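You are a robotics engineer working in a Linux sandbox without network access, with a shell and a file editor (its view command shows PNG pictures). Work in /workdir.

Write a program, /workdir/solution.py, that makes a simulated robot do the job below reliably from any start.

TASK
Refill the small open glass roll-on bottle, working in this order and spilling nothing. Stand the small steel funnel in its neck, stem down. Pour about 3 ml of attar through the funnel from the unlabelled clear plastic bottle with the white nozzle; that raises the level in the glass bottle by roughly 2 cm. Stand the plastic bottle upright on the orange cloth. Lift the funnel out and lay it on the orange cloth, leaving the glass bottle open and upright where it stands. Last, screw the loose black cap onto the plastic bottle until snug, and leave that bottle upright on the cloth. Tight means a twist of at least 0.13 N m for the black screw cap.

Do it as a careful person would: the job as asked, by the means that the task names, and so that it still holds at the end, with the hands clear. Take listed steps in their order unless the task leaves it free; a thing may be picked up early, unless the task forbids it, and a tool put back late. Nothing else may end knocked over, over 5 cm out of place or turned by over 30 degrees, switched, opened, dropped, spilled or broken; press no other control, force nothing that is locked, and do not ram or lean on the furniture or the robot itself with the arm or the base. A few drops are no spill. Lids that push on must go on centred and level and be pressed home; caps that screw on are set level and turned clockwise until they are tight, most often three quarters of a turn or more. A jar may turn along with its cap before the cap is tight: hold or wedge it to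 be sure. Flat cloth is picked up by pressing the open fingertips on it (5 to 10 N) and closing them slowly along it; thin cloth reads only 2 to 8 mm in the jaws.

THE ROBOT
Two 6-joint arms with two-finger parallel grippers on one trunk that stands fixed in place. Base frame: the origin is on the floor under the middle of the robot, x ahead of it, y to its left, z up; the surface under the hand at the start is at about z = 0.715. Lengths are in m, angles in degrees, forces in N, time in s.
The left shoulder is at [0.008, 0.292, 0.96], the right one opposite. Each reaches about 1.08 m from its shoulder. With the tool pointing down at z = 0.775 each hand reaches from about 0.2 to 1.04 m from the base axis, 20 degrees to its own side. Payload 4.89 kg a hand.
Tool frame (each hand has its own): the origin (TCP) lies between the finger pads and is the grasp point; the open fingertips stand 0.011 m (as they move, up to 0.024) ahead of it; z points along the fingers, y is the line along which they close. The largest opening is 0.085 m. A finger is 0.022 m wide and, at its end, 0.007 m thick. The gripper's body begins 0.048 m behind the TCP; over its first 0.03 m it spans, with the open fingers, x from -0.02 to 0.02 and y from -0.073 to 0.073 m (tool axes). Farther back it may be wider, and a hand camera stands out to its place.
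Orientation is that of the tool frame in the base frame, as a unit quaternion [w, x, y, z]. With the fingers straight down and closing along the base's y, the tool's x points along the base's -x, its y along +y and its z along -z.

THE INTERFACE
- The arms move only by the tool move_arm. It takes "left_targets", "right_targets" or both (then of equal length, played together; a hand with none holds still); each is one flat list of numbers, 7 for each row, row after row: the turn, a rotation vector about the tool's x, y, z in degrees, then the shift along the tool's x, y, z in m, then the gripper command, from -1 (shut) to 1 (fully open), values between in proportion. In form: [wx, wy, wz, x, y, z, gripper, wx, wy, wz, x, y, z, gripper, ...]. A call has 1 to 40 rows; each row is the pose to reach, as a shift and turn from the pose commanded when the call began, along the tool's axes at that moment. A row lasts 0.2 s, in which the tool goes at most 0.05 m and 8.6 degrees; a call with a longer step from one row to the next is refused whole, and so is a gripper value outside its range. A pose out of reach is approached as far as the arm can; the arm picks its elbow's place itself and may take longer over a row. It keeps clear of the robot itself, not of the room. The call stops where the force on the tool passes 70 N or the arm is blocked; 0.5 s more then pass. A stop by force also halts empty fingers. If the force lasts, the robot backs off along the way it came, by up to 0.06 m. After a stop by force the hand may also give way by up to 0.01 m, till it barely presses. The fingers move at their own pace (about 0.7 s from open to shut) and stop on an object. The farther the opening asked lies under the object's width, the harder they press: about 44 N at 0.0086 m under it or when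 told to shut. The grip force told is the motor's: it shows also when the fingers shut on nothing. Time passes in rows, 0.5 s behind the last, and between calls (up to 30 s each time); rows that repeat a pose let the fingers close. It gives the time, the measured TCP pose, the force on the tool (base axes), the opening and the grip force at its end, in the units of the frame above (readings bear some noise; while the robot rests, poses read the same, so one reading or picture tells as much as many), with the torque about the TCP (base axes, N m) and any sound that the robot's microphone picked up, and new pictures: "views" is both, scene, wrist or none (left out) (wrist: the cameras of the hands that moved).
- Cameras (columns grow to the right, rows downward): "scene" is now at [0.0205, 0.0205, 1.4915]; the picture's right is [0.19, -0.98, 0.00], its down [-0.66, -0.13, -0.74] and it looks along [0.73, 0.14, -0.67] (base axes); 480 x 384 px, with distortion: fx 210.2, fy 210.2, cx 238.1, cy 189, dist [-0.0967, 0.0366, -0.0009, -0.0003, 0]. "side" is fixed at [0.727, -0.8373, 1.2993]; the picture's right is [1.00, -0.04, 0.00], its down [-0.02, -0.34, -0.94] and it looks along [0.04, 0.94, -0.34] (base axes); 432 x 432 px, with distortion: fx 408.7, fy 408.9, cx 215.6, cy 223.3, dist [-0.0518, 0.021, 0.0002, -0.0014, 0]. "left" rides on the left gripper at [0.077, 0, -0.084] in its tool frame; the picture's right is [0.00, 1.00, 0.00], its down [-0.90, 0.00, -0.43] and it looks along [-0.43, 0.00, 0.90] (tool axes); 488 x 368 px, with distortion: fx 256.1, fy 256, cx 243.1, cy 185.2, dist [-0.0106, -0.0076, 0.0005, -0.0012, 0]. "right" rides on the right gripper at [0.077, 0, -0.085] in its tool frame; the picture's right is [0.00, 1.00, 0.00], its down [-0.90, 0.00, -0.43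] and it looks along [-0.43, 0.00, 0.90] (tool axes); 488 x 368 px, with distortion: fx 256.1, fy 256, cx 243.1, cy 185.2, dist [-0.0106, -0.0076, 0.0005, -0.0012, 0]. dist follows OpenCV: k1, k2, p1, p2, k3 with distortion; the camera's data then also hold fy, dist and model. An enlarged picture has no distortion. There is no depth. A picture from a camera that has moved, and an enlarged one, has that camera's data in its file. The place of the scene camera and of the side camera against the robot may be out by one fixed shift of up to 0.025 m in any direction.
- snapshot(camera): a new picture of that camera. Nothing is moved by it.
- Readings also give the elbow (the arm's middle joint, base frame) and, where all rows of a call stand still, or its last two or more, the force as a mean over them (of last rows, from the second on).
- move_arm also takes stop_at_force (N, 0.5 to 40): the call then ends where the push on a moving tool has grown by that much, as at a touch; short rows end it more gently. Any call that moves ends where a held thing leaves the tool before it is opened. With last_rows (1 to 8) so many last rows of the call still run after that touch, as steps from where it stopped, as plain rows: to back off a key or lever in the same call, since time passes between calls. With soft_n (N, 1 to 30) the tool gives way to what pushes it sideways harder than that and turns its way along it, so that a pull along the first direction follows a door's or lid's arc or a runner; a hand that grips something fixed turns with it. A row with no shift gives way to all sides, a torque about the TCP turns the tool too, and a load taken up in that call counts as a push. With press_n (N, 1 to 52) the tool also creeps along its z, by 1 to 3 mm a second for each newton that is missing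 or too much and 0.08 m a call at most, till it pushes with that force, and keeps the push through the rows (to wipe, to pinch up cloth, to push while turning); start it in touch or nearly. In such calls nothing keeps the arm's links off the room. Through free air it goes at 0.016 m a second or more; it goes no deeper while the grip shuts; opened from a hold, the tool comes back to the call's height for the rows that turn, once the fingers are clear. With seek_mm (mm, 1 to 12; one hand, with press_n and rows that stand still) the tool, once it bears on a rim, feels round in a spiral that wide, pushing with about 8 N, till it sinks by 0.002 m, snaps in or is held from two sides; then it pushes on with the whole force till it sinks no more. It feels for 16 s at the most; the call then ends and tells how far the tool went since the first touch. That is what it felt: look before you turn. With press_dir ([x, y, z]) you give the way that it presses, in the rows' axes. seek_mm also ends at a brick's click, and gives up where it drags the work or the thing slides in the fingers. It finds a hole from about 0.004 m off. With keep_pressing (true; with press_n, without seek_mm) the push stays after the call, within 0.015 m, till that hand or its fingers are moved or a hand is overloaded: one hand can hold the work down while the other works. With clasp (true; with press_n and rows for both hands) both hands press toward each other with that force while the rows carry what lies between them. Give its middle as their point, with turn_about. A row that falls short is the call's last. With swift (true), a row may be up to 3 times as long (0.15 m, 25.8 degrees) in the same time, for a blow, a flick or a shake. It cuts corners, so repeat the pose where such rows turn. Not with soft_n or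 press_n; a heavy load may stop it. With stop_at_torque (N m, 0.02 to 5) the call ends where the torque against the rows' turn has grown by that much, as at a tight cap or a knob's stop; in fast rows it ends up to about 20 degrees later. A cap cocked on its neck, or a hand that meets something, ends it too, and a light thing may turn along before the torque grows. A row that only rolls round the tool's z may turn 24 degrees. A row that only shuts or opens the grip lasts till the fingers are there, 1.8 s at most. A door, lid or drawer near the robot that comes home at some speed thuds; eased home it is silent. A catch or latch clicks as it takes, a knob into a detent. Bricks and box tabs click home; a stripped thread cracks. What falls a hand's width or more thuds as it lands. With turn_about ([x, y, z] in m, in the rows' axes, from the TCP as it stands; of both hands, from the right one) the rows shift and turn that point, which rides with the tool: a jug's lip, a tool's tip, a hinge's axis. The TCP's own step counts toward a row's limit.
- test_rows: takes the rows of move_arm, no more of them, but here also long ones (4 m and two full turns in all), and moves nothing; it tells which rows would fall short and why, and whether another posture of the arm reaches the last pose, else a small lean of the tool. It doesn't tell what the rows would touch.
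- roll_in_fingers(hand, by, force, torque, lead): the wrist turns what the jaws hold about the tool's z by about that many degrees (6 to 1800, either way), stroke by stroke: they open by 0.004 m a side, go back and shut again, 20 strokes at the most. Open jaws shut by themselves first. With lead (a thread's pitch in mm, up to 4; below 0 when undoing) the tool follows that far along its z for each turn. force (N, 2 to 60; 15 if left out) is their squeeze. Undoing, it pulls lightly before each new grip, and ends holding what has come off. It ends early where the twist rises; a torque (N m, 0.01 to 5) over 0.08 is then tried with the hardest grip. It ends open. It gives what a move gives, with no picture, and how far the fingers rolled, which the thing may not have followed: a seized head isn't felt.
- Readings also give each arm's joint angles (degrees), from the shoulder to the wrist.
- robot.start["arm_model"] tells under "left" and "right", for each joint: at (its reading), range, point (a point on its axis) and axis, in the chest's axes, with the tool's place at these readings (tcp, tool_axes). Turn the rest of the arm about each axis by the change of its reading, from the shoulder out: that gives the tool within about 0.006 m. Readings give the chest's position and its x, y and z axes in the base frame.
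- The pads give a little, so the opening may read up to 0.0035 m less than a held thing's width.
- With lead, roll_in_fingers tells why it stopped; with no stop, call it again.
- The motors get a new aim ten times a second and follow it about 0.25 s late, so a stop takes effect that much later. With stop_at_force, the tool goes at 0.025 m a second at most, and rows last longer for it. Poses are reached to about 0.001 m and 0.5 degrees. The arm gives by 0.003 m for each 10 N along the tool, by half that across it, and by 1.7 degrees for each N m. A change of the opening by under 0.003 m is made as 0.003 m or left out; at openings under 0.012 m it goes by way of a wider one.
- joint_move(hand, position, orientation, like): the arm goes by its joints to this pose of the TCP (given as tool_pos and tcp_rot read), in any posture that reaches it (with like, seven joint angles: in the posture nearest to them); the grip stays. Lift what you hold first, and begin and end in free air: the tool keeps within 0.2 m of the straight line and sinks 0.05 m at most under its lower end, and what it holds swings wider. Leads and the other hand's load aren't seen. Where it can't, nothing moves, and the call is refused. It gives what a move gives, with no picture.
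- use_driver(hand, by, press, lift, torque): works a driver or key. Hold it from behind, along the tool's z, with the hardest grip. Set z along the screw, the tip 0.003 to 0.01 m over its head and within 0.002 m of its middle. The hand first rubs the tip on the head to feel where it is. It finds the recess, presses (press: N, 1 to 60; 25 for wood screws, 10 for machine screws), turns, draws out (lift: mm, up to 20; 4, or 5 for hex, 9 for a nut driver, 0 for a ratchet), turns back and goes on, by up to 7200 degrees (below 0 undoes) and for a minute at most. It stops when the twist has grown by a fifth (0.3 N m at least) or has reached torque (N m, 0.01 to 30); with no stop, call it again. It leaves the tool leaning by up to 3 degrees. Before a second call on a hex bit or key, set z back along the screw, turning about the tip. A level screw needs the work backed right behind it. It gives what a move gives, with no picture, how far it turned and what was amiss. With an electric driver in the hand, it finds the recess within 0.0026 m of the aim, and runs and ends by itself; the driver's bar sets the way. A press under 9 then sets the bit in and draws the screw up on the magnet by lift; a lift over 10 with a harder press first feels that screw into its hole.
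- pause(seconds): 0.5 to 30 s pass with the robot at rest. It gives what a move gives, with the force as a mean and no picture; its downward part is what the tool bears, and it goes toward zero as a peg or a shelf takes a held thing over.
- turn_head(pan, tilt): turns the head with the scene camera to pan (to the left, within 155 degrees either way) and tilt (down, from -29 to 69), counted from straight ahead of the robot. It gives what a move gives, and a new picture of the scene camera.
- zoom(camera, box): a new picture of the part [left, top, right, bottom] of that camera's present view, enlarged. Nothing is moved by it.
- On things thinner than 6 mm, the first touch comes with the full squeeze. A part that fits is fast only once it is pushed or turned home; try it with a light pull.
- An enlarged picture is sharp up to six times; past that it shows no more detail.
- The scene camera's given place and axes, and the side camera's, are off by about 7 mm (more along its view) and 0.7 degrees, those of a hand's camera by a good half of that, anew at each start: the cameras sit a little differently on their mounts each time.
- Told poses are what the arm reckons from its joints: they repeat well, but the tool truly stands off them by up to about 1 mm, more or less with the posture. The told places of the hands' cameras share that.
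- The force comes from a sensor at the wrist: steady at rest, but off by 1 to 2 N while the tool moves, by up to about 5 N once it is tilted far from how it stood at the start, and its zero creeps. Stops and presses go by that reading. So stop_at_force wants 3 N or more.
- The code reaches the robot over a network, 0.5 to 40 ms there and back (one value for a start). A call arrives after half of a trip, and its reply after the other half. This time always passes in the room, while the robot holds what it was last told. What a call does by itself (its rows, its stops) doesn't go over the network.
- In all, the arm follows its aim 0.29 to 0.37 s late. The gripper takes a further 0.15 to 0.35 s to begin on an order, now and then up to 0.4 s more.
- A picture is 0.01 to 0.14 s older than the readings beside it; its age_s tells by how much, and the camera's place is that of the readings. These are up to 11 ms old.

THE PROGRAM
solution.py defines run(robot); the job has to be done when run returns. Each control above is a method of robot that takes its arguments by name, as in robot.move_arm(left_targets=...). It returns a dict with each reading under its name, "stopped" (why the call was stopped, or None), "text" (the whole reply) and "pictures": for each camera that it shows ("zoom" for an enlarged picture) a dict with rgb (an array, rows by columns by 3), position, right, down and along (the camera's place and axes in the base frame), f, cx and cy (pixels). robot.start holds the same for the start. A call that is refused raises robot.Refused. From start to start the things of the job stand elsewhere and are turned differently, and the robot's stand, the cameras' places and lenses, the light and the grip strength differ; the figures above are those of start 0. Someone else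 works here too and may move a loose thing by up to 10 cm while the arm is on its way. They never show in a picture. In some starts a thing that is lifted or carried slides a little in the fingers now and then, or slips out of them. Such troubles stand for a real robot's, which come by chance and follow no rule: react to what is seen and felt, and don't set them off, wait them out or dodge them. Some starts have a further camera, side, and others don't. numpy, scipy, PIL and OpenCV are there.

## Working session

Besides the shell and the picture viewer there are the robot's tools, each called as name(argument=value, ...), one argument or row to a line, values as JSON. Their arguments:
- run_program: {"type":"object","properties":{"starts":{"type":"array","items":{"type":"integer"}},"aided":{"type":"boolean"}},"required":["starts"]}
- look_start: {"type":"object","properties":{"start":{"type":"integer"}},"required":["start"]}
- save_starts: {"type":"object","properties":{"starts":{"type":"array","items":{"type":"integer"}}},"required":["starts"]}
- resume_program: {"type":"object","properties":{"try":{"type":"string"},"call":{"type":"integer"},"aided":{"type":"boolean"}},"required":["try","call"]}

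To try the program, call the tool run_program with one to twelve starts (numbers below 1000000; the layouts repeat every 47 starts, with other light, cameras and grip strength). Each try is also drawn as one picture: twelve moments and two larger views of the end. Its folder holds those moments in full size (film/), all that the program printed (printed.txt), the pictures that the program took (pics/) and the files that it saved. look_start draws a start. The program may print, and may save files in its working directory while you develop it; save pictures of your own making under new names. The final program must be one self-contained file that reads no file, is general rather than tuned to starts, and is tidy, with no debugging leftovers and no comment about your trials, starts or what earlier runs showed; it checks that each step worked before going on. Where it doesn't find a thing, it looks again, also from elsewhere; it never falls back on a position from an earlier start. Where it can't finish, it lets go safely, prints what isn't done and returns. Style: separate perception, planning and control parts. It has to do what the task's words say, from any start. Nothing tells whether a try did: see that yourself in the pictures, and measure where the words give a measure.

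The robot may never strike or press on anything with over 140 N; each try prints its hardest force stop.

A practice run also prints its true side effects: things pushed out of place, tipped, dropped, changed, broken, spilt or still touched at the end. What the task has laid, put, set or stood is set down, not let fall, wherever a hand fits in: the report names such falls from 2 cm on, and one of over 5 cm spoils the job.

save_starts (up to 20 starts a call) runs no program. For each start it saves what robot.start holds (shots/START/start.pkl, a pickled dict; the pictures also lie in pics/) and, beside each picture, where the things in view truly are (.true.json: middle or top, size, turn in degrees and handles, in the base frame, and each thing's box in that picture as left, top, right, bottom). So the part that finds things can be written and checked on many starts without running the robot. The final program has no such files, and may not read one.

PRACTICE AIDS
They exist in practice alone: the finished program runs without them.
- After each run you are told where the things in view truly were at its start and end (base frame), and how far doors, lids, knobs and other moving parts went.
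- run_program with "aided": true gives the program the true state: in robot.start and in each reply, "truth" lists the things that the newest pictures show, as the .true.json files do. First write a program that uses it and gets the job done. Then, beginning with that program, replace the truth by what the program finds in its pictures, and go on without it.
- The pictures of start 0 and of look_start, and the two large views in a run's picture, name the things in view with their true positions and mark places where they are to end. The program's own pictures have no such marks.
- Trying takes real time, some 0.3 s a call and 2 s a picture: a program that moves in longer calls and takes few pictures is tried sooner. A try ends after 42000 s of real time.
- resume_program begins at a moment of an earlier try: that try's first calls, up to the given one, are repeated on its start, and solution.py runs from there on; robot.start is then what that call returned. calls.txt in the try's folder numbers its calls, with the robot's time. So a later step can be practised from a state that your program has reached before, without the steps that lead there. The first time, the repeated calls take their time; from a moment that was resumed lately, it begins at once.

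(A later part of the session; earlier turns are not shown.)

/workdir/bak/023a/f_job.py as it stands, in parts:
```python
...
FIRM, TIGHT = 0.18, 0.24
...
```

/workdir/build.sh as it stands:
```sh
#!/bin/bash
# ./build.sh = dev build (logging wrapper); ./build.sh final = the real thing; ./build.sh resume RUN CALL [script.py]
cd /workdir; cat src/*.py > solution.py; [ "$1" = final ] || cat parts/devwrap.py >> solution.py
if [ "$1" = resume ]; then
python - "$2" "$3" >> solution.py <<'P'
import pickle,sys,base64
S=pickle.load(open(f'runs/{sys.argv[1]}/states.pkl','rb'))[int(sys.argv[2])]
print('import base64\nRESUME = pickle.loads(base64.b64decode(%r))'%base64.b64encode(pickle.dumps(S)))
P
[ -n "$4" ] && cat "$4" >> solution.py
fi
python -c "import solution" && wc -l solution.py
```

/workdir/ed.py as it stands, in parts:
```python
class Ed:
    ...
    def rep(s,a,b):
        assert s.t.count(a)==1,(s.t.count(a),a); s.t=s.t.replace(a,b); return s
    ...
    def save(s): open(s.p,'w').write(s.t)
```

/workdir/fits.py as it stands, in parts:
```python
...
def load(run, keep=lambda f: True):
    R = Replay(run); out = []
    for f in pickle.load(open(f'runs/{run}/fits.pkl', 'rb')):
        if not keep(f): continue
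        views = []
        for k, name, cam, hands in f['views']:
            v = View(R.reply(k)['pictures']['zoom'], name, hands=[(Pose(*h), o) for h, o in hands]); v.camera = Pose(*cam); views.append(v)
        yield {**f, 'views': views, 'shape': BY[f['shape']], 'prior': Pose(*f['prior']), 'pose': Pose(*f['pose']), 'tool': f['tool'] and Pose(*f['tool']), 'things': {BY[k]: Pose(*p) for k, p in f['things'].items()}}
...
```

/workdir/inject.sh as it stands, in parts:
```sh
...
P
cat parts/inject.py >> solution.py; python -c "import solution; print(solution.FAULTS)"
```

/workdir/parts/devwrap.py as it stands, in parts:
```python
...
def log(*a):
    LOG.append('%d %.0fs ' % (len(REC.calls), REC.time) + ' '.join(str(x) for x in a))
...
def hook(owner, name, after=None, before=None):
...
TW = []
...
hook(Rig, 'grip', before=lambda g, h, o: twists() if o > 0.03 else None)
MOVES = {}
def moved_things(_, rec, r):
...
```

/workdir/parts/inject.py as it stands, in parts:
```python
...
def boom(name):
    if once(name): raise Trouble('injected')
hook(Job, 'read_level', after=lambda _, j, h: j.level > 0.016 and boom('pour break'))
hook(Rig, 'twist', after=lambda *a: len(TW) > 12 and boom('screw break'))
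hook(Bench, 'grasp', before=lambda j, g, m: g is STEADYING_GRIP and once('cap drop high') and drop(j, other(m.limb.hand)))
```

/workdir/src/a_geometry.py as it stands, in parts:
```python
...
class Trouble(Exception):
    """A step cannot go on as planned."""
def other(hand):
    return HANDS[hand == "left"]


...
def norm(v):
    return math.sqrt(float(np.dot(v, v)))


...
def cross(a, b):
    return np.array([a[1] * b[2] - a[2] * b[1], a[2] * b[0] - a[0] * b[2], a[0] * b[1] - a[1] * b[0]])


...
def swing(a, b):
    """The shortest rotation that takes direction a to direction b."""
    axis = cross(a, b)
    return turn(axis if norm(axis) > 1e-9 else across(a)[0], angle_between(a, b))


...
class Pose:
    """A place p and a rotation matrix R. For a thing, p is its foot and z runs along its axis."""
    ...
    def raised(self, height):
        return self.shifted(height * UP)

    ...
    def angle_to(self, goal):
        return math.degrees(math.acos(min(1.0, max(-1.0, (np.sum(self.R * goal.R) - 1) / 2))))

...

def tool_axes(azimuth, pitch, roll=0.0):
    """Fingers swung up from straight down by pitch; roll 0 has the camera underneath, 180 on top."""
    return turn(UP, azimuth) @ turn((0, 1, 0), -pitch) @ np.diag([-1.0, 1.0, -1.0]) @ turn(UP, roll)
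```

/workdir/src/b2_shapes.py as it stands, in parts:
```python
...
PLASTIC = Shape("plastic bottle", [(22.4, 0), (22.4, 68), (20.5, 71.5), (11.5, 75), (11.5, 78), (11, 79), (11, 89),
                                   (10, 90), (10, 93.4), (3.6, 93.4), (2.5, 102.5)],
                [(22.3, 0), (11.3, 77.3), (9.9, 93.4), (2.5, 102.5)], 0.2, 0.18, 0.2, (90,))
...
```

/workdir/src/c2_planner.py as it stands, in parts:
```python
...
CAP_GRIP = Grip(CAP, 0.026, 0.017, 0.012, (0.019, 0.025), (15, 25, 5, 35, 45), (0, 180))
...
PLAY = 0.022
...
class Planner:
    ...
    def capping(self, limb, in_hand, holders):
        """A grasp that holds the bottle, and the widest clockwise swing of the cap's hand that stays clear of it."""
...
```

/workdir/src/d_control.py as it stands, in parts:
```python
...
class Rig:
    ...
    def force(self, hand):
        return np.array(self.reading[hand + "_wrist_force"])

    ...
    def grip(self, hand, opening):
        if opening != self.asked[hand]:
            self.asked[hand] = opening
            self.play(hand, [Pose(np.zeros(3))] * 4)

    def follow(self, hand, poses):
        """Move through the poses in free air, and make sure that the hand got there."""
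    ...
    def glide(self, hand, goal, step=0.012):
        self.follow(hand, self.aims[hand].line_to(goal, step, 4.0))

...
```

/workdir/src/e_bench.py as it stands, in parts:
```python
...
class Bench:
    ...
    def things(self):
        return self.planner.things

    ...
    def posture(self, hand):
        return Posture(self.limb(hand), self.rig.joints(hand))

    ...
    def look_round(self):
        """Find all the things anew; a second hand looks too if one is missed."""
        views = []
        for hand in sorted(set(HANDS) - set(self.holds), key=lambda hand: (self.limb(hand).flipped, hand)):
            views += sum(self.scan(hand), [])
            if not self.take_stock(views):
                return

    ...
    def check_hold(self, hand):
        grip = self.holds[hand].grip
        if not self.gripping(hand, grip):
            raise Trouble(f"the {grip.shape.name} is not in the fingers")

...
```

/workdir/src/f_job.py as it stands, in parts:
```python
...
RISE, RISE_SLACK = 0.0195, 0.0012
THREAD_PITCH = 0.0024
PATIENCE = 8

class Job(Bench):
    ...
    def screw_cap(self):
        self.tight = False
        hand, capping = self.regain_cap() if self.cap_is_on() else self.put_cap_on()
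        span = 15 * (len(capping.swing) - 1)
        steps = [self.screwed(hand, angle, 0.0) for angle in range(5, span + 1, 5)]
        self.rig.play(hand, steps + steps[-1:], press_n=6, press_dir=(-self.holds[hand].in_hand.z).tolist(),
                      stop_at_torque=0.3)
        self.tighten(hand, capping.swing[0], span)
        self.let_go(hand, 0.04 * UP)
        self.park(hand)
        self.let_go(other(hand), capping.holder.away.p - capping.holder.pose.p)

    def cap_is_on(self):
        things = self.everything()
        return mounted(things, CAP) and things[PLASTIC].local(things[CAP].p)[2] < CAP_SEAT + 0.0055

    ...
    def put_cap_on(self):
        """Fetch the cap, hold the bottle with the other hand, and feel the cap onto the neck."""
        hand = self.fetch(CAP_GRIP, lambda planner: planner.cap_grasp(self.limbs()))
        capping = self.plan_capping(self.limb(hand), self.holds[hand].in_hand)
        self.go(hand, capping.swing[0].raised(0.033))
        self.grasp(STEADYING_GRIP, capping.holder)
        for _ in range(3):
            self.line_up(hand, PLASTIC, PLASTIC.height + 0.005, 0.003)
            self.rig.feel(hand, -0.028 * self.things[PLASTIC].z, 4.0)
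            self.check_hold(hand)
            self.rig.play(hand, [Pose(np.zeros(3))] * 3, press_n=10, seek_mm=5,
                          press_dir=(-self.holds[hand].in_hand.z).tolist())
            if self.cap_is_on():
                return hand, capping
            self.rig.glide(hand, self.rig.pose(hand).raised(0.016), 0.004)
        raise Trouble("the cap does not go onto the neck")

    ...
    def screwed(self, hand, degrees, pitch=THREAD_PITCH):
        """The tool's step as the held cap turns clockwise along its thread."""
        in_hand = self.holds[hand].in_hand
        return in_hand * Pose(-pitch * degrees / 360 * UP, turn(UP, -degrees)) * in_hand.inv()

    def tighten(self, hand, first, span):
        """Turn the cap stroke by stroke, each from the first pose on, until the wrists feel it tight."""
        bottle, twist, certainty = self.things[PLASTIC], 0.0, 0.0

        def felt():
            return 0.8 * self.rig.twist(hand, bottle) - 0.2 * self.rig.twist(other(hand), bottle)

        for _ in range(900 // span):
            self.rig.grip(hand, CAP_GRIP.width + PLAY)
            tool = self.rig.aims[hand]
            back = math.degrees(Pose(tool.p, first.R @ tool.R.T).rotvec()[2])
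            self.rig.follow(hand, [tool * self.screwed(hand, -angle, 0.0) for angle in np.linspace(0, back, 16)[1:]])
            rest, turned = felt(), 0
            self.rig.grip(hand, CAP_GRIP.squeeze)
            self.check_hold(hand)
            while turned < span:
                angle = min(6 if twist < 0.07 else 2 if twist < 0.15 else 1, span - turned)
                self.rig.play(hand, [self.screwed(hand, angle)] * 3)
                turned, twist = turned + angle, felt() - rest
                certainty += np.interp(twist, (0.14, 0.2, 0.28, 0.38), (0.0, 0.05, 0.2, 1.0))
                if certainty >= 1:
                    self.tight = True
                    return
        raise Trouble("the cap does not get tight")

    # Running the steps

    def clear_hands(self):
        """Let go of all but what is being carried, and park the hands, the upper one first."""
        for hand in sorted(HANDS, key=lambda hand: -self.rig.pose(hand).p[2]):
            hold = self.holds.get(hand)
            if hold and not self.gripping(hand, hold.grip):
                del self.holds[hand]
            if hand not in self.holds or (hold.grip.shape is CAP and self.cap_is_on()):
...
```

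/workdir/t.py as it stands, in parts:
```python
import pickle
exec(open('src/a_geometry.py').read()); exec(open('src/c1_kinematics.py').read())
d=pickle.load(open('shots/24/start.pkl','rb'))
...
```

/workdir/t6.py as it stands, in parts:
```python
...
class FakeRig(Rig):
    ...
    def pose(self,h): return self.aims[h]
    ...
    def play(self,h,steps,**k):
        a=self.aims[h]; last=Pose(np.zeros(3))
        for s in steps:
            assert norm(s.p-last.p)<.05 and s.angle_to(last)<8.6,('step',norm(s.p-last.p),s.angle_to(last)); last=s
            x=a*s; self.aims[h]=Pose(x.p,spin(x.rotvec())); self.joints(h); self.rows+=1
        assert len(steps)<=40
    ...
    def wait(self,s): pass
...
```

```bash
cd /workdir; cat > tw.py <<'E'
import pickle,sys,numpy as np
from scipy.spatial.transform import Rotation
run=sys.argv[1]; a,b=int(sys.argv[2]),int(sys.argv[3]); s,c=pickle.load(open(f'runs/{run}/rec.pkl','rb'))
np.set_printoptions(suppress=True,linewidth=200)
for k in range(a,b):
    n,kw,r=c[k]
    if n!='move_arm': continue
    h='left' if 'left_targets' in kw else 'right'; o='right' if h=='left' else 'left'; rows=np.reshape(kw[h+'_targets'],(-1,7))
    w,*x=r[h+'_tcp_rot']; R=Rotation.from_quat([*x,w]).as_matrix()
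    print(k+1,h[0],len(rows),'%.0f'%np.linalg.norm(rows[-1,:3]),'az%.1f'%np.degrees(np.arctan2(R[1,2],R[0,2])),np.round(1000*np.array(r[h+'_tool_pos']),1),r[h+'_opening'],'F',r[h+'_wrist_force'],'M',r[h+'_moment'],'| F',r[o+'_wrist_force'],'M',r[o+'_moment'],(r['stopped'] or '')[:30])
E
python tw.py 028_start333345 214 250; ls runs/028_start333345/film | head -20
```

```text
215 r 4 0 az40.1 [ 918.9 -112.4  904.6] 0.0444 F [0.9, -0.9, 1.9] M [-0.15, 0.21, 0.16] | F [0.1, 1.6, -0.7] M [-0.22, -0.07, -0.17] 
218 l 3 0 az-34.4 [922.6 -99.  980.7] 0.0255 F [-0.3, 1.9, -0.3] M [-0.22, -0.08, -0.17] | F [0.6, -1.1, 2.3] M [-0.18, 0.25, 0.14] 
221 l 2 1 az-34.9 [922.6 -98.7 980.7] 0.0255 F [-0.1, 1.2, 0.0] M [-0.13, -0.03, -0.12] | F [0.9, -1.0, 2.1] M [-0.17, 0.24, 0.17] 
222 l 35 0 az-34.9 [922.2 -98.4 956.2] 0.0255 F [0.1, 1.1, 0.7] M [-0.14, -0.06, -0.14] | F [0.5, -1.0, 1.5] M [-0.18, 0.12, 0.2] stopped in row 35 (left hand):
223 l 3 0 az-35.1 [922.4 -95.2 956.4] 0.0255 F [-2.8, -7.1, 7.8] M [-0.36, 0.17, -0.23] | F [3.8, 4.2, 1.6] M [-0.37, 0.17, 0.22] 
224 l 7 30 az-64.8 [925.8 -91.8 956. ] 0.0255 F [-5.1, -5.9, 7.2] M [-0.26, 0.03, 0.04] | F [4.7, 5.3, 1.6] M [-0.23, 0.07, 0.21] 
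225 l 4 0 az-65.0 [925.  -93.3 956.3] 0.0484 F [-1.6, 0.7, -1.0] M [-0.16, -0.25, 0.11] | F [0.9, -1.1, 1.9] M [-0.14, 0.19, 0.18] 
226 l 16 30 az-34.3 [924.9 -90.4 951.6] 0.0484 F [0.1, 1.4, -0.3] M [-0.16, -0.02, -0.16] | F [0.9, -0.9, 1.9] M [-0.13, 0.19, 0.16] 
227 l 4 0 az-35.2 [922.3 -93.7 953.6] 0.0264 F [-7.0, -3.1, 2.4] M [-0.34, 0.06, -0.27] | F [7.0, 3.2, 2.3] M [-0.24, 0.36, 0.19] 
228 l 3 6 az-41.4 [923.1 -92.5 953.5] 0.0264 F [-7.0, -4.2, 2.2] M [-0.52, 0.06, -0.21] | F [7.3, 3.9, 2.2] M [-0.23, 0.28, 0.11] 
229 l 3 6 az-47.3 [924.2 -91.9 953.5] 0.0264 F [-7.6, -3.9, 1.7] M [-0.33, 0.13, -0.13] | F [7.7, 3.2, 2.2] M [-0.13, 0.31, 0.19] 
230 l 3 2 az-49.3 [924.3 -91.4 953.4] 0.0264 F [-5.8, -4.4, 1.9] M [-0.41, -0.08, -0.1] | F [6.8, 3.5, 2.2] M [-0.16, 0.29, 0.13] 
231 l 3 2 az-51.3 [924.5 -91.2 953.4] 0.0264 F [-6.4, -4.3, 2.3] M [-0.42, -0.07, -0.06] | F [6.4, 3.3, 2.2] M [-0.11, 0.28, 0.08] 
232 l 3 1 az-52.2 [924.7 -91.1 953.4] 0.0264 F [-8.5, -2.9, 2.7] M [-0.43, 0.02, -0.09] | F [7.1, 3.4, 2.3] M [-0.14, 0.31, 0.13] 
233 l 3 1 az-53.3 [924.8 -91.1 953.4] 0.0264 F [-8.1, -3.2, 1.9] M [-0.39, 0.06, -0.07] | F [7.2, 3.5, 2.2] M [-0.1, 0.29, 0.15] 
234 l 3 1 az-54.5 [924.8 -90.9 953.3] 0.0264 F [-6.3, -4.0, 2.8] M [-0.34, -0.06, 0.01] | F [6.5, 3.0, 1.9] M [-0.09, 0.17, 0.15] 
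235 l 3 1 az-55.5 [925.1 -91.1 953.4] 0.0264 F [-7.0, -3.5, 2.1] M [-0.48, -0.02, -0.08] | F [6.9, 3.4, 2.3] M [-0.06, 0.32, 0.08] 
236 l 3 1 az-56.2 [925.2 -90.8 953.4] 0.0264 F [-7.7, -3.5, 2.0] M [-0.45, 0.05, -0.08] | F [7.4, 3.2, 2.2] M [-0.1, 0.29, 0.17] 
237 l 3 1 az-57.4 [925.4 -90.6 953.3] 0.0264 F [-8.1, -3.5, 2.0] M [-0.4, 0.09, -0.08] | F [7.5, 3.5, 2.0] M [-0.1, 0.3, 0.15] 
238 l 3 1 az-58.4 [925.9 -90.6 953.3] 0.0264 F [-7.8, -3.6, 1.7] M [-0.51, -0.03, -0.07] | F [7.1, 3.6, 2.2] M [-0.12, 0.33, 0.1] 
239 l 3 1 az-59.0 [925.6 -90.6 953.2] 0.0264 F [-6.5, -4.3, 2.1] M [-0.53, 0.05, -0.06] | F [6.5, 3.6, 2.0] M [-0.09, 0.2, 0.11] 
240 l 3 1 az-60.5 [926.  -90.3 953.2] 0.0264 F [-8.6, -3.2, 2.6] M [-0.43, 0.09, -0.04] | F [7.1, 3.7, 2.2] M [-0.14, 0.27, 0.13] 
241 l 3 1 az-61.3 [926.2 -90.1 953.2] 0.0264 F [-8.4, -3.8, 3.0] M [-0.43, 0.06, -0.02] | F [7.2, 3.5, 2.0] M [-0.13, 0.24, 0.16] 
242 l 3 1 az-62.4 [926.5 -90.  953.4] 0.0264 F [-7.5, -3.9, 2.9] M [-0.35, 0.0, -0.02] | F [7.7, 3.6, 2.0] M [-0.1, 0.28, 0.17] 
243 l 3 1 az-63.0 [926.3 -89.9 953.3] 0.0264 F [-6.8, -4.1, 2.7] M [-0.34, -0.06, 0.05] | F [7.0, 3.5, 2.0] M [-0.11, 0.18, 0.19] 
244 l 3 1 az-64.3 [926.6 -89.8 953.3] 0.0264 F [-7.5, -4.0, 2.8] M [-0.29, 0.11, 0.0] | F [7.2, 3.2, 2.1] M [-0.13, 0.23, 0.2] 
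245 l 3 1 az-65.2 [926.9 -90.  953.4] 0.0264 F [-8.5, -3.7, 1.6] M [-0.33, 0.07, 0.03] | F [7.4, 3.1, 1.7] M [-0.02, 0.21, 0.18] 
246 l 4 0 az-65.7 [925.3 -91.4 953.2] 0.0484 F [-1.3, 0.7, -1.1] M [-0.17, -0.22, 0.08] | F [1.7, -0.6, 4.1] M [-0.04, 0.08, 0.2] 
247 l 5 0 az-65.0 [928.6 -87.3 991.4] 0.0484 F [-1.1, 0.4, -1.5] M [-0.18, -0.22, 0.07] | F [1.4, -1.2, 4.3] M [-0.05, 0.08, 0.22] 
248 l 37 73 az1.2 [ 559.1  357.5 1183.6] 0.0484 F [0.2, 0.2, 0.1] M [-0.03, 0.04, -0.03] | F [1.1, -1.0, 4.3] M [-0.07, 0.1, 0.18] 
249 r 4 0 az40.2 [ 918.6 -112.6  904.1] 0.066 F [0.9, -1.0, 2.0] M [-0.12, 0.19, 0.17] | F [0.3, -0.4, 0.3] M [0.05, 0.07, 0.0] 
250 r 7 0 az40.0 [ 888.9 -136.6  962.6] 0.066 F [1.0, -1.0, 1.7] M [-0.1, 0.16, 0.17] | F [0.6, -0.2, 0.4] M [0.02, 0.11, -0.02] 
00_0s.png
01_20s.png
02_64s.png
03_90s.png
04_127s.png
05_152s.png
06_194s.png
07_232s.png
08_303s.png
09_369s.png
10_464s.png
11_529s.png
```

```bash
cd /workdir
cat > tw2.py <<'E'
import pickle,sys,numpy as np
from scipy.spatial.transform import Rotation
np.set_printoptions(suppress=True,linewidth=200)
for run in sys.argv[1:]:
    s,c=pickle.load(open(f'runs/{run}/rec.pkl','rb'))
    k0=[k for k,(n,kw,r) in enumerate(c) if 'seek_mm' in kw]
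    if not k0: continue
    k0=k0[-1]; h='left' if 'left_targets' in c[k0][1] else 'right'; o='right' if h=='left' else 'left'
    M=[(k,kw,r) for k,(n,kw,r) in enumerate(c) if k>=k0-1 and n=='move_arm' and h+'_targets' in kw]
    d=[];F=[];last=None
    for (k,kw,r),(k2,kw2,r2) in zip(M,M[1:]):
        if r[h+'_opening']>.04 and r2[h+'_opening']>.04 and len(kw2[h+'_targets'])==16*7: d.append(r[h+'_moment'][2]-r2[h+'_moment'][2]); span=np.linalg.norm(kw2[h+'_targets'][-7:-4])
        if r[h+'_opening']<.03 and r2[h+'_opening']>.04: F.append(np.linalg.norm((np.array(r[o+'_wrist_force'])-r2[o+'_wrist_force'])[:2])); last=(r,r2)
    r,r2=last
    def tw(r,x,p): return (np.array(r[x+'_moment'])+np.cross(np.array(r[x+'_tool_pos'])-p,r[x+'_wrist_force']))[2]
    w,*x=r[h+'_tcp_rot']; p=np.array(r[h+'_tool_pos'])+.012*Rotation.from_quat([*x,w]).as_matrix()[:,2]
    seek=1000*(np.array(M[1][2][h+'_tool_pos'])-M[0][2][h+'_tool_pos'])
    print(run[4:],h[0],'span%.0f'%span,'n',len(d),'bias %.2f'%np.mean(d),'seek',seek.round(1),'Flat',np.round(F).astype(int),'final own %.2f holder %.2f'%(tw(r,h,p)-tw(r2,h,p),tw(r2,o,p)-tw(r,o,p)),'dz %.1f'%(1000*(r[h+'_tool_pos'][2]-M[1][2][h+'_tool_pos'][2])))
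E
python tw2.py $(cd runs; ls -d 025_* 026_* 027_* 028_*)
```

```text
start0 r span30 n 14 bias 0.11 seek [-1.9  0.8 -0.3] Flat [7 7 7 7 6 6 4 5 4 4 4 4 4 3 2] final own 0.16 holder 0.18 dz -11.4
start11 l span90 n 5 bias -0.05 seek [-0.3  0.1 -7.4] Flat [3 5 5 6 6 3] final own 0.65 holder 0.61 dz -6.0
start5 l span60 n 7 bias 0.03 seek [-0.9  0.  -7. ] Flat [4 5 5 5 5 6 6 2] final own 0.31 holder 0.28 dz -4.8
start65 l span90 n 5 bias 0.01 seek [-0.1  0.3 -6.8] Flat [3 5 6 7 7 5] final own 0.38 holder 0.44 dz -3.2
start71 l span30 n 14 bias 0.05 seek [-0.5 -0.3  0. ] Flat [4 4 4 4 3 2 4 4 3 3 4 4 3 3 2] final own 0.23 holder 0.20 dz -6.9
start73 l span90 n 5 bias 0.04 seek [-1.6 -0.1 -7.5] Flat [2 3 3 4 4 0] final own 0.25 holder 0.28 dz -4.3
start90 l span90 n 5 bias 0.01 seek [ 0.  -0.2 -7.1] Flat [3 4 3 3 2 5] final own 0.31 holder 0.31 dz -3.1
start13 r span89 n 5 bias 0.01 seek [-0.6  0.1 -7. ] Flat [2 5 4 5 6 4] final own 0.28 holder 0.32 dz -5.3
start16 l span45 n 10 bias -0.11 seek [-0.2  1.4 -7.2] Flat [0 1 1 1 2 2 2 3 4 3 3] final own 0.44 holder 0.40 dz -4.1
start19 l span90 n 4 bias 0.00 seek [-0.4  0.5 -7.2] Flat [1 3 4 3 4] final own 0.24 holder 0.28 dz -5.2
start25 r span30 n 14 bias 0.07 seek [-2.9  1.7  0. ] Flat [7 6 4 3 2 2 3 3 2 2 2 2 2 2 1] final own 0.21 holder 0.22 dz -3.9
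start3 r span90 n 5 bias -0.04 seek [ 0.7  0.6 -7. ] Flat [3 1 2 3 4 3] final own 0.30 holder 0.46 dz -3.9
start32 r span30 n 15 bias -0.11 seek [ 0.   0.1 -7.3] Flat [0 2 1 1 2 2 1 3 1 2 1 3 2 3 2 3] final own 0.33 holder 0.30 dz -7.6
start6 r span30 n 13 bias 0.02 seek [-4.   2.8  0.4] Flat [10  9  7  6  7  7  7  6  6  5  5  5  5  4] final own 0.24 holder 0.33 dz -2.7
start9 l span90 n 5 bias -0.01 seek [-1.7  0.5 -7. ] Flat [1 2 1 3 3 1] final own 0.26 holder 0.23 dz -8.1
start10 l span90 n 4 bias 0.03 seek [-1.2 -0.8 -7. ] Flat [3 5 5 6 6] final own 0.26 holder 0.27 dz -6.4
start12 l span45 n 9 bias 0.11 seek [ 0.6 -0.8 -7.5] Flat [1 2 2 3 4 5 5 6 6 5] final own 0.24 holder 0.18 dz -3.5
start14 r span74 n 6 bias -0.05 seek [-0.5  4.8  0.4] Flat [4 8 9 9 9 9 1] final own 0.24 holder 0.20 dz -6.2
start17 r span30 n 14 bias -0.01 seek [ 1.5 -0.5 -7.5] Flat [3 3 3 2 2 2 1 2 2 2 2 1 2 3 2] final own 0.23 holder 0.20 dz -2.6
start20 l span90 n 4 bias 0.01 seek [-1.2 -0.9 -7.1] Flat [2 5 5 7 8] final own 0.24 holder 0.26 dz -8.3
start22 l span90 n 4 bias -0.02 seek [-0.7  0.1 -7.3] Flat [1 1 1 3 3 3] final own 0.23 holder 0.36 dz 2.1
start23 r span60 n 7 bias 0.06 seek [-2.   0.6 -7.2] Flat [4 5 5 5 4 4 2 1] final own 0.24 holder 0.34 dz -3.4
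start7 r span90 n 4 bias -0.02 seek [-0.6  0.3 -0.4] Flat [2 4 5 6 5] final own 0.23 holder 0.25 dz -8.1
start1001 r span90 n 5 bias -0.02 seek [-0.2  0.4 -0.1] Flat [2 5 4 5 4 3] final own 0.22 holder 0.24 dz -5.7
start20417 r span90 n 5 bias 0.00 seek [ 0.   0.3 -7.3] Flat [1 4 5 4 4 1] final own 0.23 holder 0.28 dz -4.3
start333345 l span30 n 1 bias 0.27 seek [0.2 3.2 0.2] Flat [7 7] final own 0.03 holder -0.01 dz -3.0
start480045 r span45 n 9 bias 0.10 seek [-3.4  2.4  0.6] Flat [11 14 14 14 15 14 14 15 16  9] final own 0.29 holder 0.29 dz -4.9
start5150 l span90 n 4 bias 0.04 seek [-1.4  0.3 -7.6] Flat [1 2 2 2 4] final own 0.22 holder 0.23 dz -3.1
start654321 r span30 n 14 bias 0.08 seek [0. 1. 0.] Flat [4 2 3 1 2 2 2 3 2 3 2 3 3 3 3] final own 0.19 holder 0.21 dz -12.6
start77777 r span90 n 5 bias -0.02 seek [-3.1 -2.2  0. ] Flat [5 3 2 3 2 6] final own 0.26 holder 0.31 dz -4.6
start912347 l span90 n 4 bias -0.02 seek [-1.9 -1.1 -0.3] Flat [ 5  8 10 11 11] final own 0.31 holder 0.36 dz -3.3
```

```bash
cd /workdir; cat ed.py; python - <<'E'
from ed import Ed
e=Ed('f_job.py')
e.rep('''        span = 15 * (len(capping.swing) - 1)
        steps = [self.screwed(hand, angle, 0.0) for angle in range(5, span + 1, 5)]
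        self.rig.play(hand, steps + steps[-1:], press_n=6, press_dir=(-self.holds[hand].in_hand.z).tolist(),
                      stop_at_torque=0.3)
        self.tighten(hand, capping.swing[0], span)
''','''        self.tighten(hand, 15 * (len(capping.swing) - 1))
''')
e.rep('''            self.rig.play(hand, [Pose(np.zeros(3))] * 3, press_n=10, seek_mm=5,
                          press_dir=(-self.holds[hand].in_hand.z).tolist())
            if self.cap_is_on():
''','''            if not self.cap_is_on():
                self.press_cap(hand, [STILL] * 3, press_n=10, seek_mm=5)
            if self.cap_is_on():
''')
s=e.s if hasattr(e,'s') else None
e.save()
t=open('src/f_job.py').read()
a=t.index('    def tighten(self'); b=t.index('    # Running the steps')
t=t[:a]+'''    def press_cap(self, hand, steps, **options):
        self.rig.play(hand, steps, press_dir=(-self.holds[hand].in_hand.z).tolist(), **options)

    def twist(self, hand, readings=1):
        """The twist on the cap as both wrists feel it, along with what their sensors add in this posture."""
        bottle, total = self.things[PLASTIC], 0.0
        for k in range(readings):
            if k:
                self.rig.wait(0.5)
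            total += 0.75 * self.rig.twist(hand, bottle) - 0.25 * self.rig.twist(other(hand), bottle)
        return total / readings

    def tighten(self, hand, span):
        """Start the thread under a light press, then turn the cap stroke by stroke until it is tight.

        What counts is the twist that goes away as the fingers open at the end of a stroke.
        """
        first, idle, proof = self.rig.pose(hand), {}, 0.0
        steps = [self.screwed(hand, angle, 0.0) for angle in range(5, span + 1, 5)]
        self.press_cap(hand, steps + steps[-1:], press_n=6, stop_at_torque=0.3)
        for turned in range(span, 1000, span):
            loaded, angle = self.twist(hand, 3), round(first.angle_to(self.rig.pose(hand)))
            self.rig.grip(hand, CAP_GRIP.width + PLAY)
            idle[angle] = self.twist(hand, 3)
            twist = loaded - idle[angle]
            proof += np.interp(twist, (1.1 * TIGHT, 1.6 * TIGHT), (0.0, 1.0))
            if proof >= 1:
                self.tight = True
                return
            start = first.raised(-THREAD_PITCH * min(turned / 360, 1.0))
            self.rig.follow(hand, [start * self.screwed(hand, back, 0.0) for back in np.linspace(angle, 0, 16)[1:]])
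            self.rig.glide(hand, start)
            idle[0] = self.twist(hand)
            self.rig.grip(hand, CAP_GRIP.squeeze)
            self.check_hold(hand)
            self.stroke(hand, span, twist, idle)
        raise Trouble("the cap does not get tight")

    def stroke(self, hand, span, twist, idle):
        """Turn the cap, ever more gently as the twist rises over the open hand's readings (angle to reading)."""
        angle, firmness = 0, 0.0
        while angle < span and firmness < 1:
            step = min(6 if twist < 0.07 else 2 if twist < 0.15 else 1, span - angle)
            self.rig.play(hand, [self.screwed(hand, step)] * 3)
            angle += step
            twist = self.twist(hand) - np.interp(angle, *zip(*sorted(idle.items())))
            firmness += np.interp(twist, (0.15, 0.21, 0.29, 0.38), (0.0, 0.05, 0.2, 1.0))

'''+t[b:]
t=t.replace("THREAD_PITCH = 0.0024\n","TIGHT, THREAD_PITCH = 0.13, 0.0024\n")
open('src/f_job.py','w').write(t)
t=open('src/a_geometry.py').read()
t=t.replace('''def tool_axes(''','''STILL = Pose(np.zeros(3))


def tool_axes(''').rstrip('\n')+'\n'
open('src/a_geometry.py','w').write(t)
import glob
for f in glob.glob('src/[b-f]*.py'):
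    t=open(f).read(); t=t.replace('Pose(np.zeros(3))','STILL'); t='\n\n'+t.lstrip('\n'); open(f,'w').write(t)
t=open('parts/devwrap.py').read()
a=t.index("hook(Rig, 'twist'"); b=t.index("MOVES = {}")
t=t[:a]+'''TWN = [0]; LOADED = [None]
def twist_seen(r, j, h, n=1):
    TWN[0] += 1
    if n == 1: return TW.append(r)
    if j.rig.asked[h] < 0.03: LOADED[0] = (r, j.rig.force(other(h)), j.rig.twist(other(h), j.things[PLASTIC])); return
    a, f, t = LOADED[0]
    log('  twist %.2f' % (a - r), 'holder %.2f' % (j.rig.twist(other(h), j.things[PLASTIC]) - t), 'F', (f - j.rig.force(other(h))).round(0), 'z%.1f' % (1000 * j.rig.pose(h).p[2]), '|', ' '.join('%d' % (100 * (t - r)) for t in TW)); TW.clear()
hook(Job, 'twist', after=twist_seen)
'''+t[b:]
open('parts/devwrap.py','w').write(t)
t=open('parts/inject.py').read()
t=t.replace("hook(Rig, 'twist', after=lambda *a: len(TW) > 12 and boom('screw break'))","hook(Job, 'stroke', after=lambda *a: TWN[0] > 30 and boom('screw break'))")
open('parts/inject.py','w').write(t)
E
./build.sh; grep -n "grasp\|feel\|STEP" runs/028_start333345/log.txt | tail -8
```

```text
class Ed:
    def __init__(s,p): s.p='/workdir/src/'+p if '/' not in p else p; s.t=open(s.p).read()
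    def rep(s,a,b):
        assert s.t.count(a)==1,(s.t.count(a),a); s.t=s.t.replace(a,b); return s
    def span(s,a,b,new):
        i=s.t.index(a); j=s.t.index(b,i+1) if b else len(s.t); s.t=s.t[:i]+new+s.t[j:]; return s
    def save(s): open(s.p,'w').write(s.t)
1998 solution.py
83:158 300s grasp funnel l az-15 p35 r0 m22
96:177 353s  feel True (993.4,122.1,872.7) [0.3 0.7 0.7]
98:180 357s STEP screw_cap cpu 47
99:180 357s grasp cap l az-59 p45 r0 m6
111:199 390s grasp plastic bottle rF az40 p88 r180 m9
128:222 422s  feel True (922.2,-98.4,956.2) [0.1 1.1 0.7]
130:250 492s STEP None cpu 51
132:267 529s STEP None cpu 58
```

```bash
cd /workdir; cat > x2.py <<'E'
def experiment(j):
    j.screw_cap(); j.look_round()
E
./build.sh resume 028_start333345 180 x2.py
```

```text
2002 solution.py
```

resume_program(
  try="028_start333345",
  call=180,
)

```text
start 333345: the program ran to its end; ended at 764 s after 264 calls; force stops 0; side effects: none; picture: runs/029_start333345/film.png
truly, at the start (base frame, m): small steel funnel middle [0.922, -0.128, 0.865], turned -150.0 degrees; roll-on bottle middle [0.899, 0.022, 0.878], turned -77.0 degrees; cloth-covered stand middle [0.971, 0.013, 0.78], turned -90.0 degrees; plain plastic bottle middle [0.977, 0.118, 0.891], turned 84.0 degrees; orange cloth top [0.975, 0.005, 0.845], turned -90.0 degrees
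truly, at the end (base frame, m): small steel funnel middle [1.01, 0.106, 0.857], turned 36.0 degrees; roll-on bottle middle [0.899, 0.022, 0.878], turned -78.0 degrees; cloth-covered stand middle [0.971, 0.013, 0.78], turned -90.0 degrees; plain plastic bottle middle [0.929, -0.104, 0.891], turned 89.0 degrees; orange cloth top [0.975, 0.005, 0.845], turned -90.0 degrees; black screw cap middle [0.929, -0.104, 0.939], turned -153.0 degrees; white nozzle middle [0.929, -0.104, 0.937], turned 89.0 degrees; roller plug middle [0.995, -0.001, 0.851], turned 136.0 degrees; black screw cap middle [0.87, 0.38, 0.808], turned -87.0 degrees; syringe plunger middle [0.734, 0.154, 0.724], slid to -0.0 (shut 0.0, open 0.058); syringe middle [0.735, 0.172, 0.724], turned -96.0 degrees; atomiser button middle [0.89, -0.39, 0.813], slid to -0.0 (shut 0.0, open 0.006); small glass beaker middle [0.69, -0.38, 0.744], turned -90.0 degrees; attar stock bottle middle [0.87, 0.38, 0.761], turned -87.0 degrees; felt pen middle [0.664, 0.161, 0.719], turned 8.0 degrees; roller plug middle [0.696, 0.299, 0.725], turned 14.0 degrees
truly, parts that move: syringe plunger slides from 0 (shut) to 58 (open) mm: -0 at the start, -0 to -0 on the way, -0 at the end; atomiser button slides from 0 (shut) to 6 (open) mm: -0 at the start, -0 to -0 on the way, -0 at the end; oil pump slides from 0 (shut) to 13 (open) mm: -0 at the start, -0 to -0 on the way, -0 at the end
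264 | calls | 27 | pics | 764s | cpu 13
```

```bash
cd /workdir; grep "twist\|feel\|stock\|TROUBLE\|stopped" runs/029_start333345/log.txt | cut -c1-170; cp -r src bak/029
```

```text
41 421s stopped stopped in row 34 (left hand): the force on the tool changed by as muc
41 421s  feel True (923.2,-99.2,955.9) [-0.3  1.5  0.8]
47 430s   twist 0.02 holder -0.02 F [ 0.  0. -0.] z955.6 | 
60 449s   twist 0.00 holder 0.03 F [ 1. -0.  0.] z955.2 | -21 -16 -15 -13 -13 -1
73 469s   twist 0.04 holder 0.12 F [2. 0. 0.] z955.3 | -13 -11 -8 -1 0 5
86 489s   twist 0.03 holder 0.02 F [1. 0. 0.] z955.4 | -9 -4 -4 0 0 4
99 510s   twist -0.01 holder -0.01 F [ 0. -0.  0.] z955.5 | -13 -11 -8 -3 -3 -1
113 530s   twist 0.01 holder -0.00 F [ 1. -0.  1.] z954.5 | -16 -5 -6 -8 -4 -2 2
126 550s   twist 0.01 holder -0.03 F [ 2. -2.  2.] z954.6 | -17 -13 -10 -6 -6 0
139 570s   twist 0.03 holder -0.01 F [ 1. -0.  1.] z954.7 | -8 -3 0 0 1 2
154 592s   twist 0.08 holder 0.11 F [1. 0. 1.] z954.4 | -8 -1 -7 0 4 4 2 7
171 617s   twist 0.03 holder -0.05 F [ 2. -0.  1.] z954.3 | -19 -12 -5 -8 -4 -1 -4 4 2 5
184 637s   twist 0.04 holder 0.04 F [1. 0. 0.] z954.1 | -13 -10 -2 0 -1 2
197 657s   twist 0.07 holder 0.04 F [ 2. -0.  0.] z953.5 | -11 -4 -12 -1 -1 8
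210 676s   twist -0.01 holder -0.02 F [ 2. -1. -0.] z953.5 | -18 -11 -8 -3 -2 0
223 696s   twist 0.02 holder 0.03 F [1. 0. 0.] z953.9 | -11 -10 -3 -2 2 1
244 726s   twist 0.25 holder 0.25 F [0. 2. 0.] z952.8 | -7 -7 8 0 13 14 13 15 22 21 24 23 29 25
264 764s stock cap(928.7,-104.0,924.6) t0.4 pla(928.4,-104.1,845.1) t0.3 gla(898.6,21.7,844.8) t0.1 fun(1024.6,94.1,848.6) t68.1 litter 10
```

```bash
cd /workdir; ./build.sh; cat > lg.sh <<'E'
#!/bin/bash
# short log: ./lg.sh RUNPREFIX...
for r in $(cd /workdir/runs; for p in "$@"; do ls -d $p*; done); do python - $r <<'P'
import sys,re
L=open(f'/workdir/runs/{sys.argv[1]}/log.txt').read().split('\n'); lev=[]; tw=[]; gr=[]; out=[]; cap=''
for l in L:
    w=l.split()
    if len(w)<3: out.append(l[:150]) if l.strip() else 0; continue
    if w[2]=='level': lev.append(float(w[3])); continue
    if w[2] in('rest','held'):
        m=re.search(r' (-?\d\.\d\d) ',l); c=re.search(r'chg \((.*)\) (.*)',l)
        big=c and (max(abs(float(v)) for v in c[1].split(','))>3 or float(c[2])>4)
        if float(m[1])<(.17 if 'glass' in l else .22) or big: out.append(l[:120])
        continue
    if w[2] in('foot','closed','lookout','stopped','put','find','STEP','feel','cal','tip'):
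        if w[2]=='feel' and w[3]=='False' and float(w[4].split(',')[2][:-1])<900: out.append(l[:60])
        continue
    if w[2]=='twist': tw.append((w[3],w[5])); continue
    if w[2]=='grasp': gr.append(w[3][:3]+':'+''.join(w[-5:]).replace('r180','R').replace('r0','')); continue
    if w[2]=='stock':
        a,b=re.search(r'cap\([^,]*,[^,]*,([^)]*)',l),re.search(r'pla\([^,]*,[^,]*,([^)]*)',l)
        cap='%.1f'%(float(a[1])-float(b[1])) if a and b else ''; continue
    out.append(l[:170])
print('==',sys.argv[1],'L%d'%(int(sys.argv[1].split('start')[1])%47),'rise %.1f'%(lev[-1]-lev[0]) if lev else '','maxstep %.1f'%max([b-a for a,b in zip(lev,lev[1:])]+[0]),'twist',len(tw),*['/'.join(t) for t in tw[-2:]],'cap',cap,'|',*gr)
for l in out: print('   ',l)
P
done
E
./lg.sh 029; python -c "print([47*(40+k)+l for k,l in enumerate((29,31,33,35,36,37,38,41,44,45,46,15))])"
```

```text
1998 solution.py
== 029_start333345 L21  maxstep 0.0 twist 15 0.02/0.03 0.25/0.25 cap 79.5 | cap:laz-59p45m6 pla:rFaz40p88Rm9
[1909, 1958, 2007, 2056, 2104, 2152, 2200, 2250, 2300, 2348, 2396, 2412]
```

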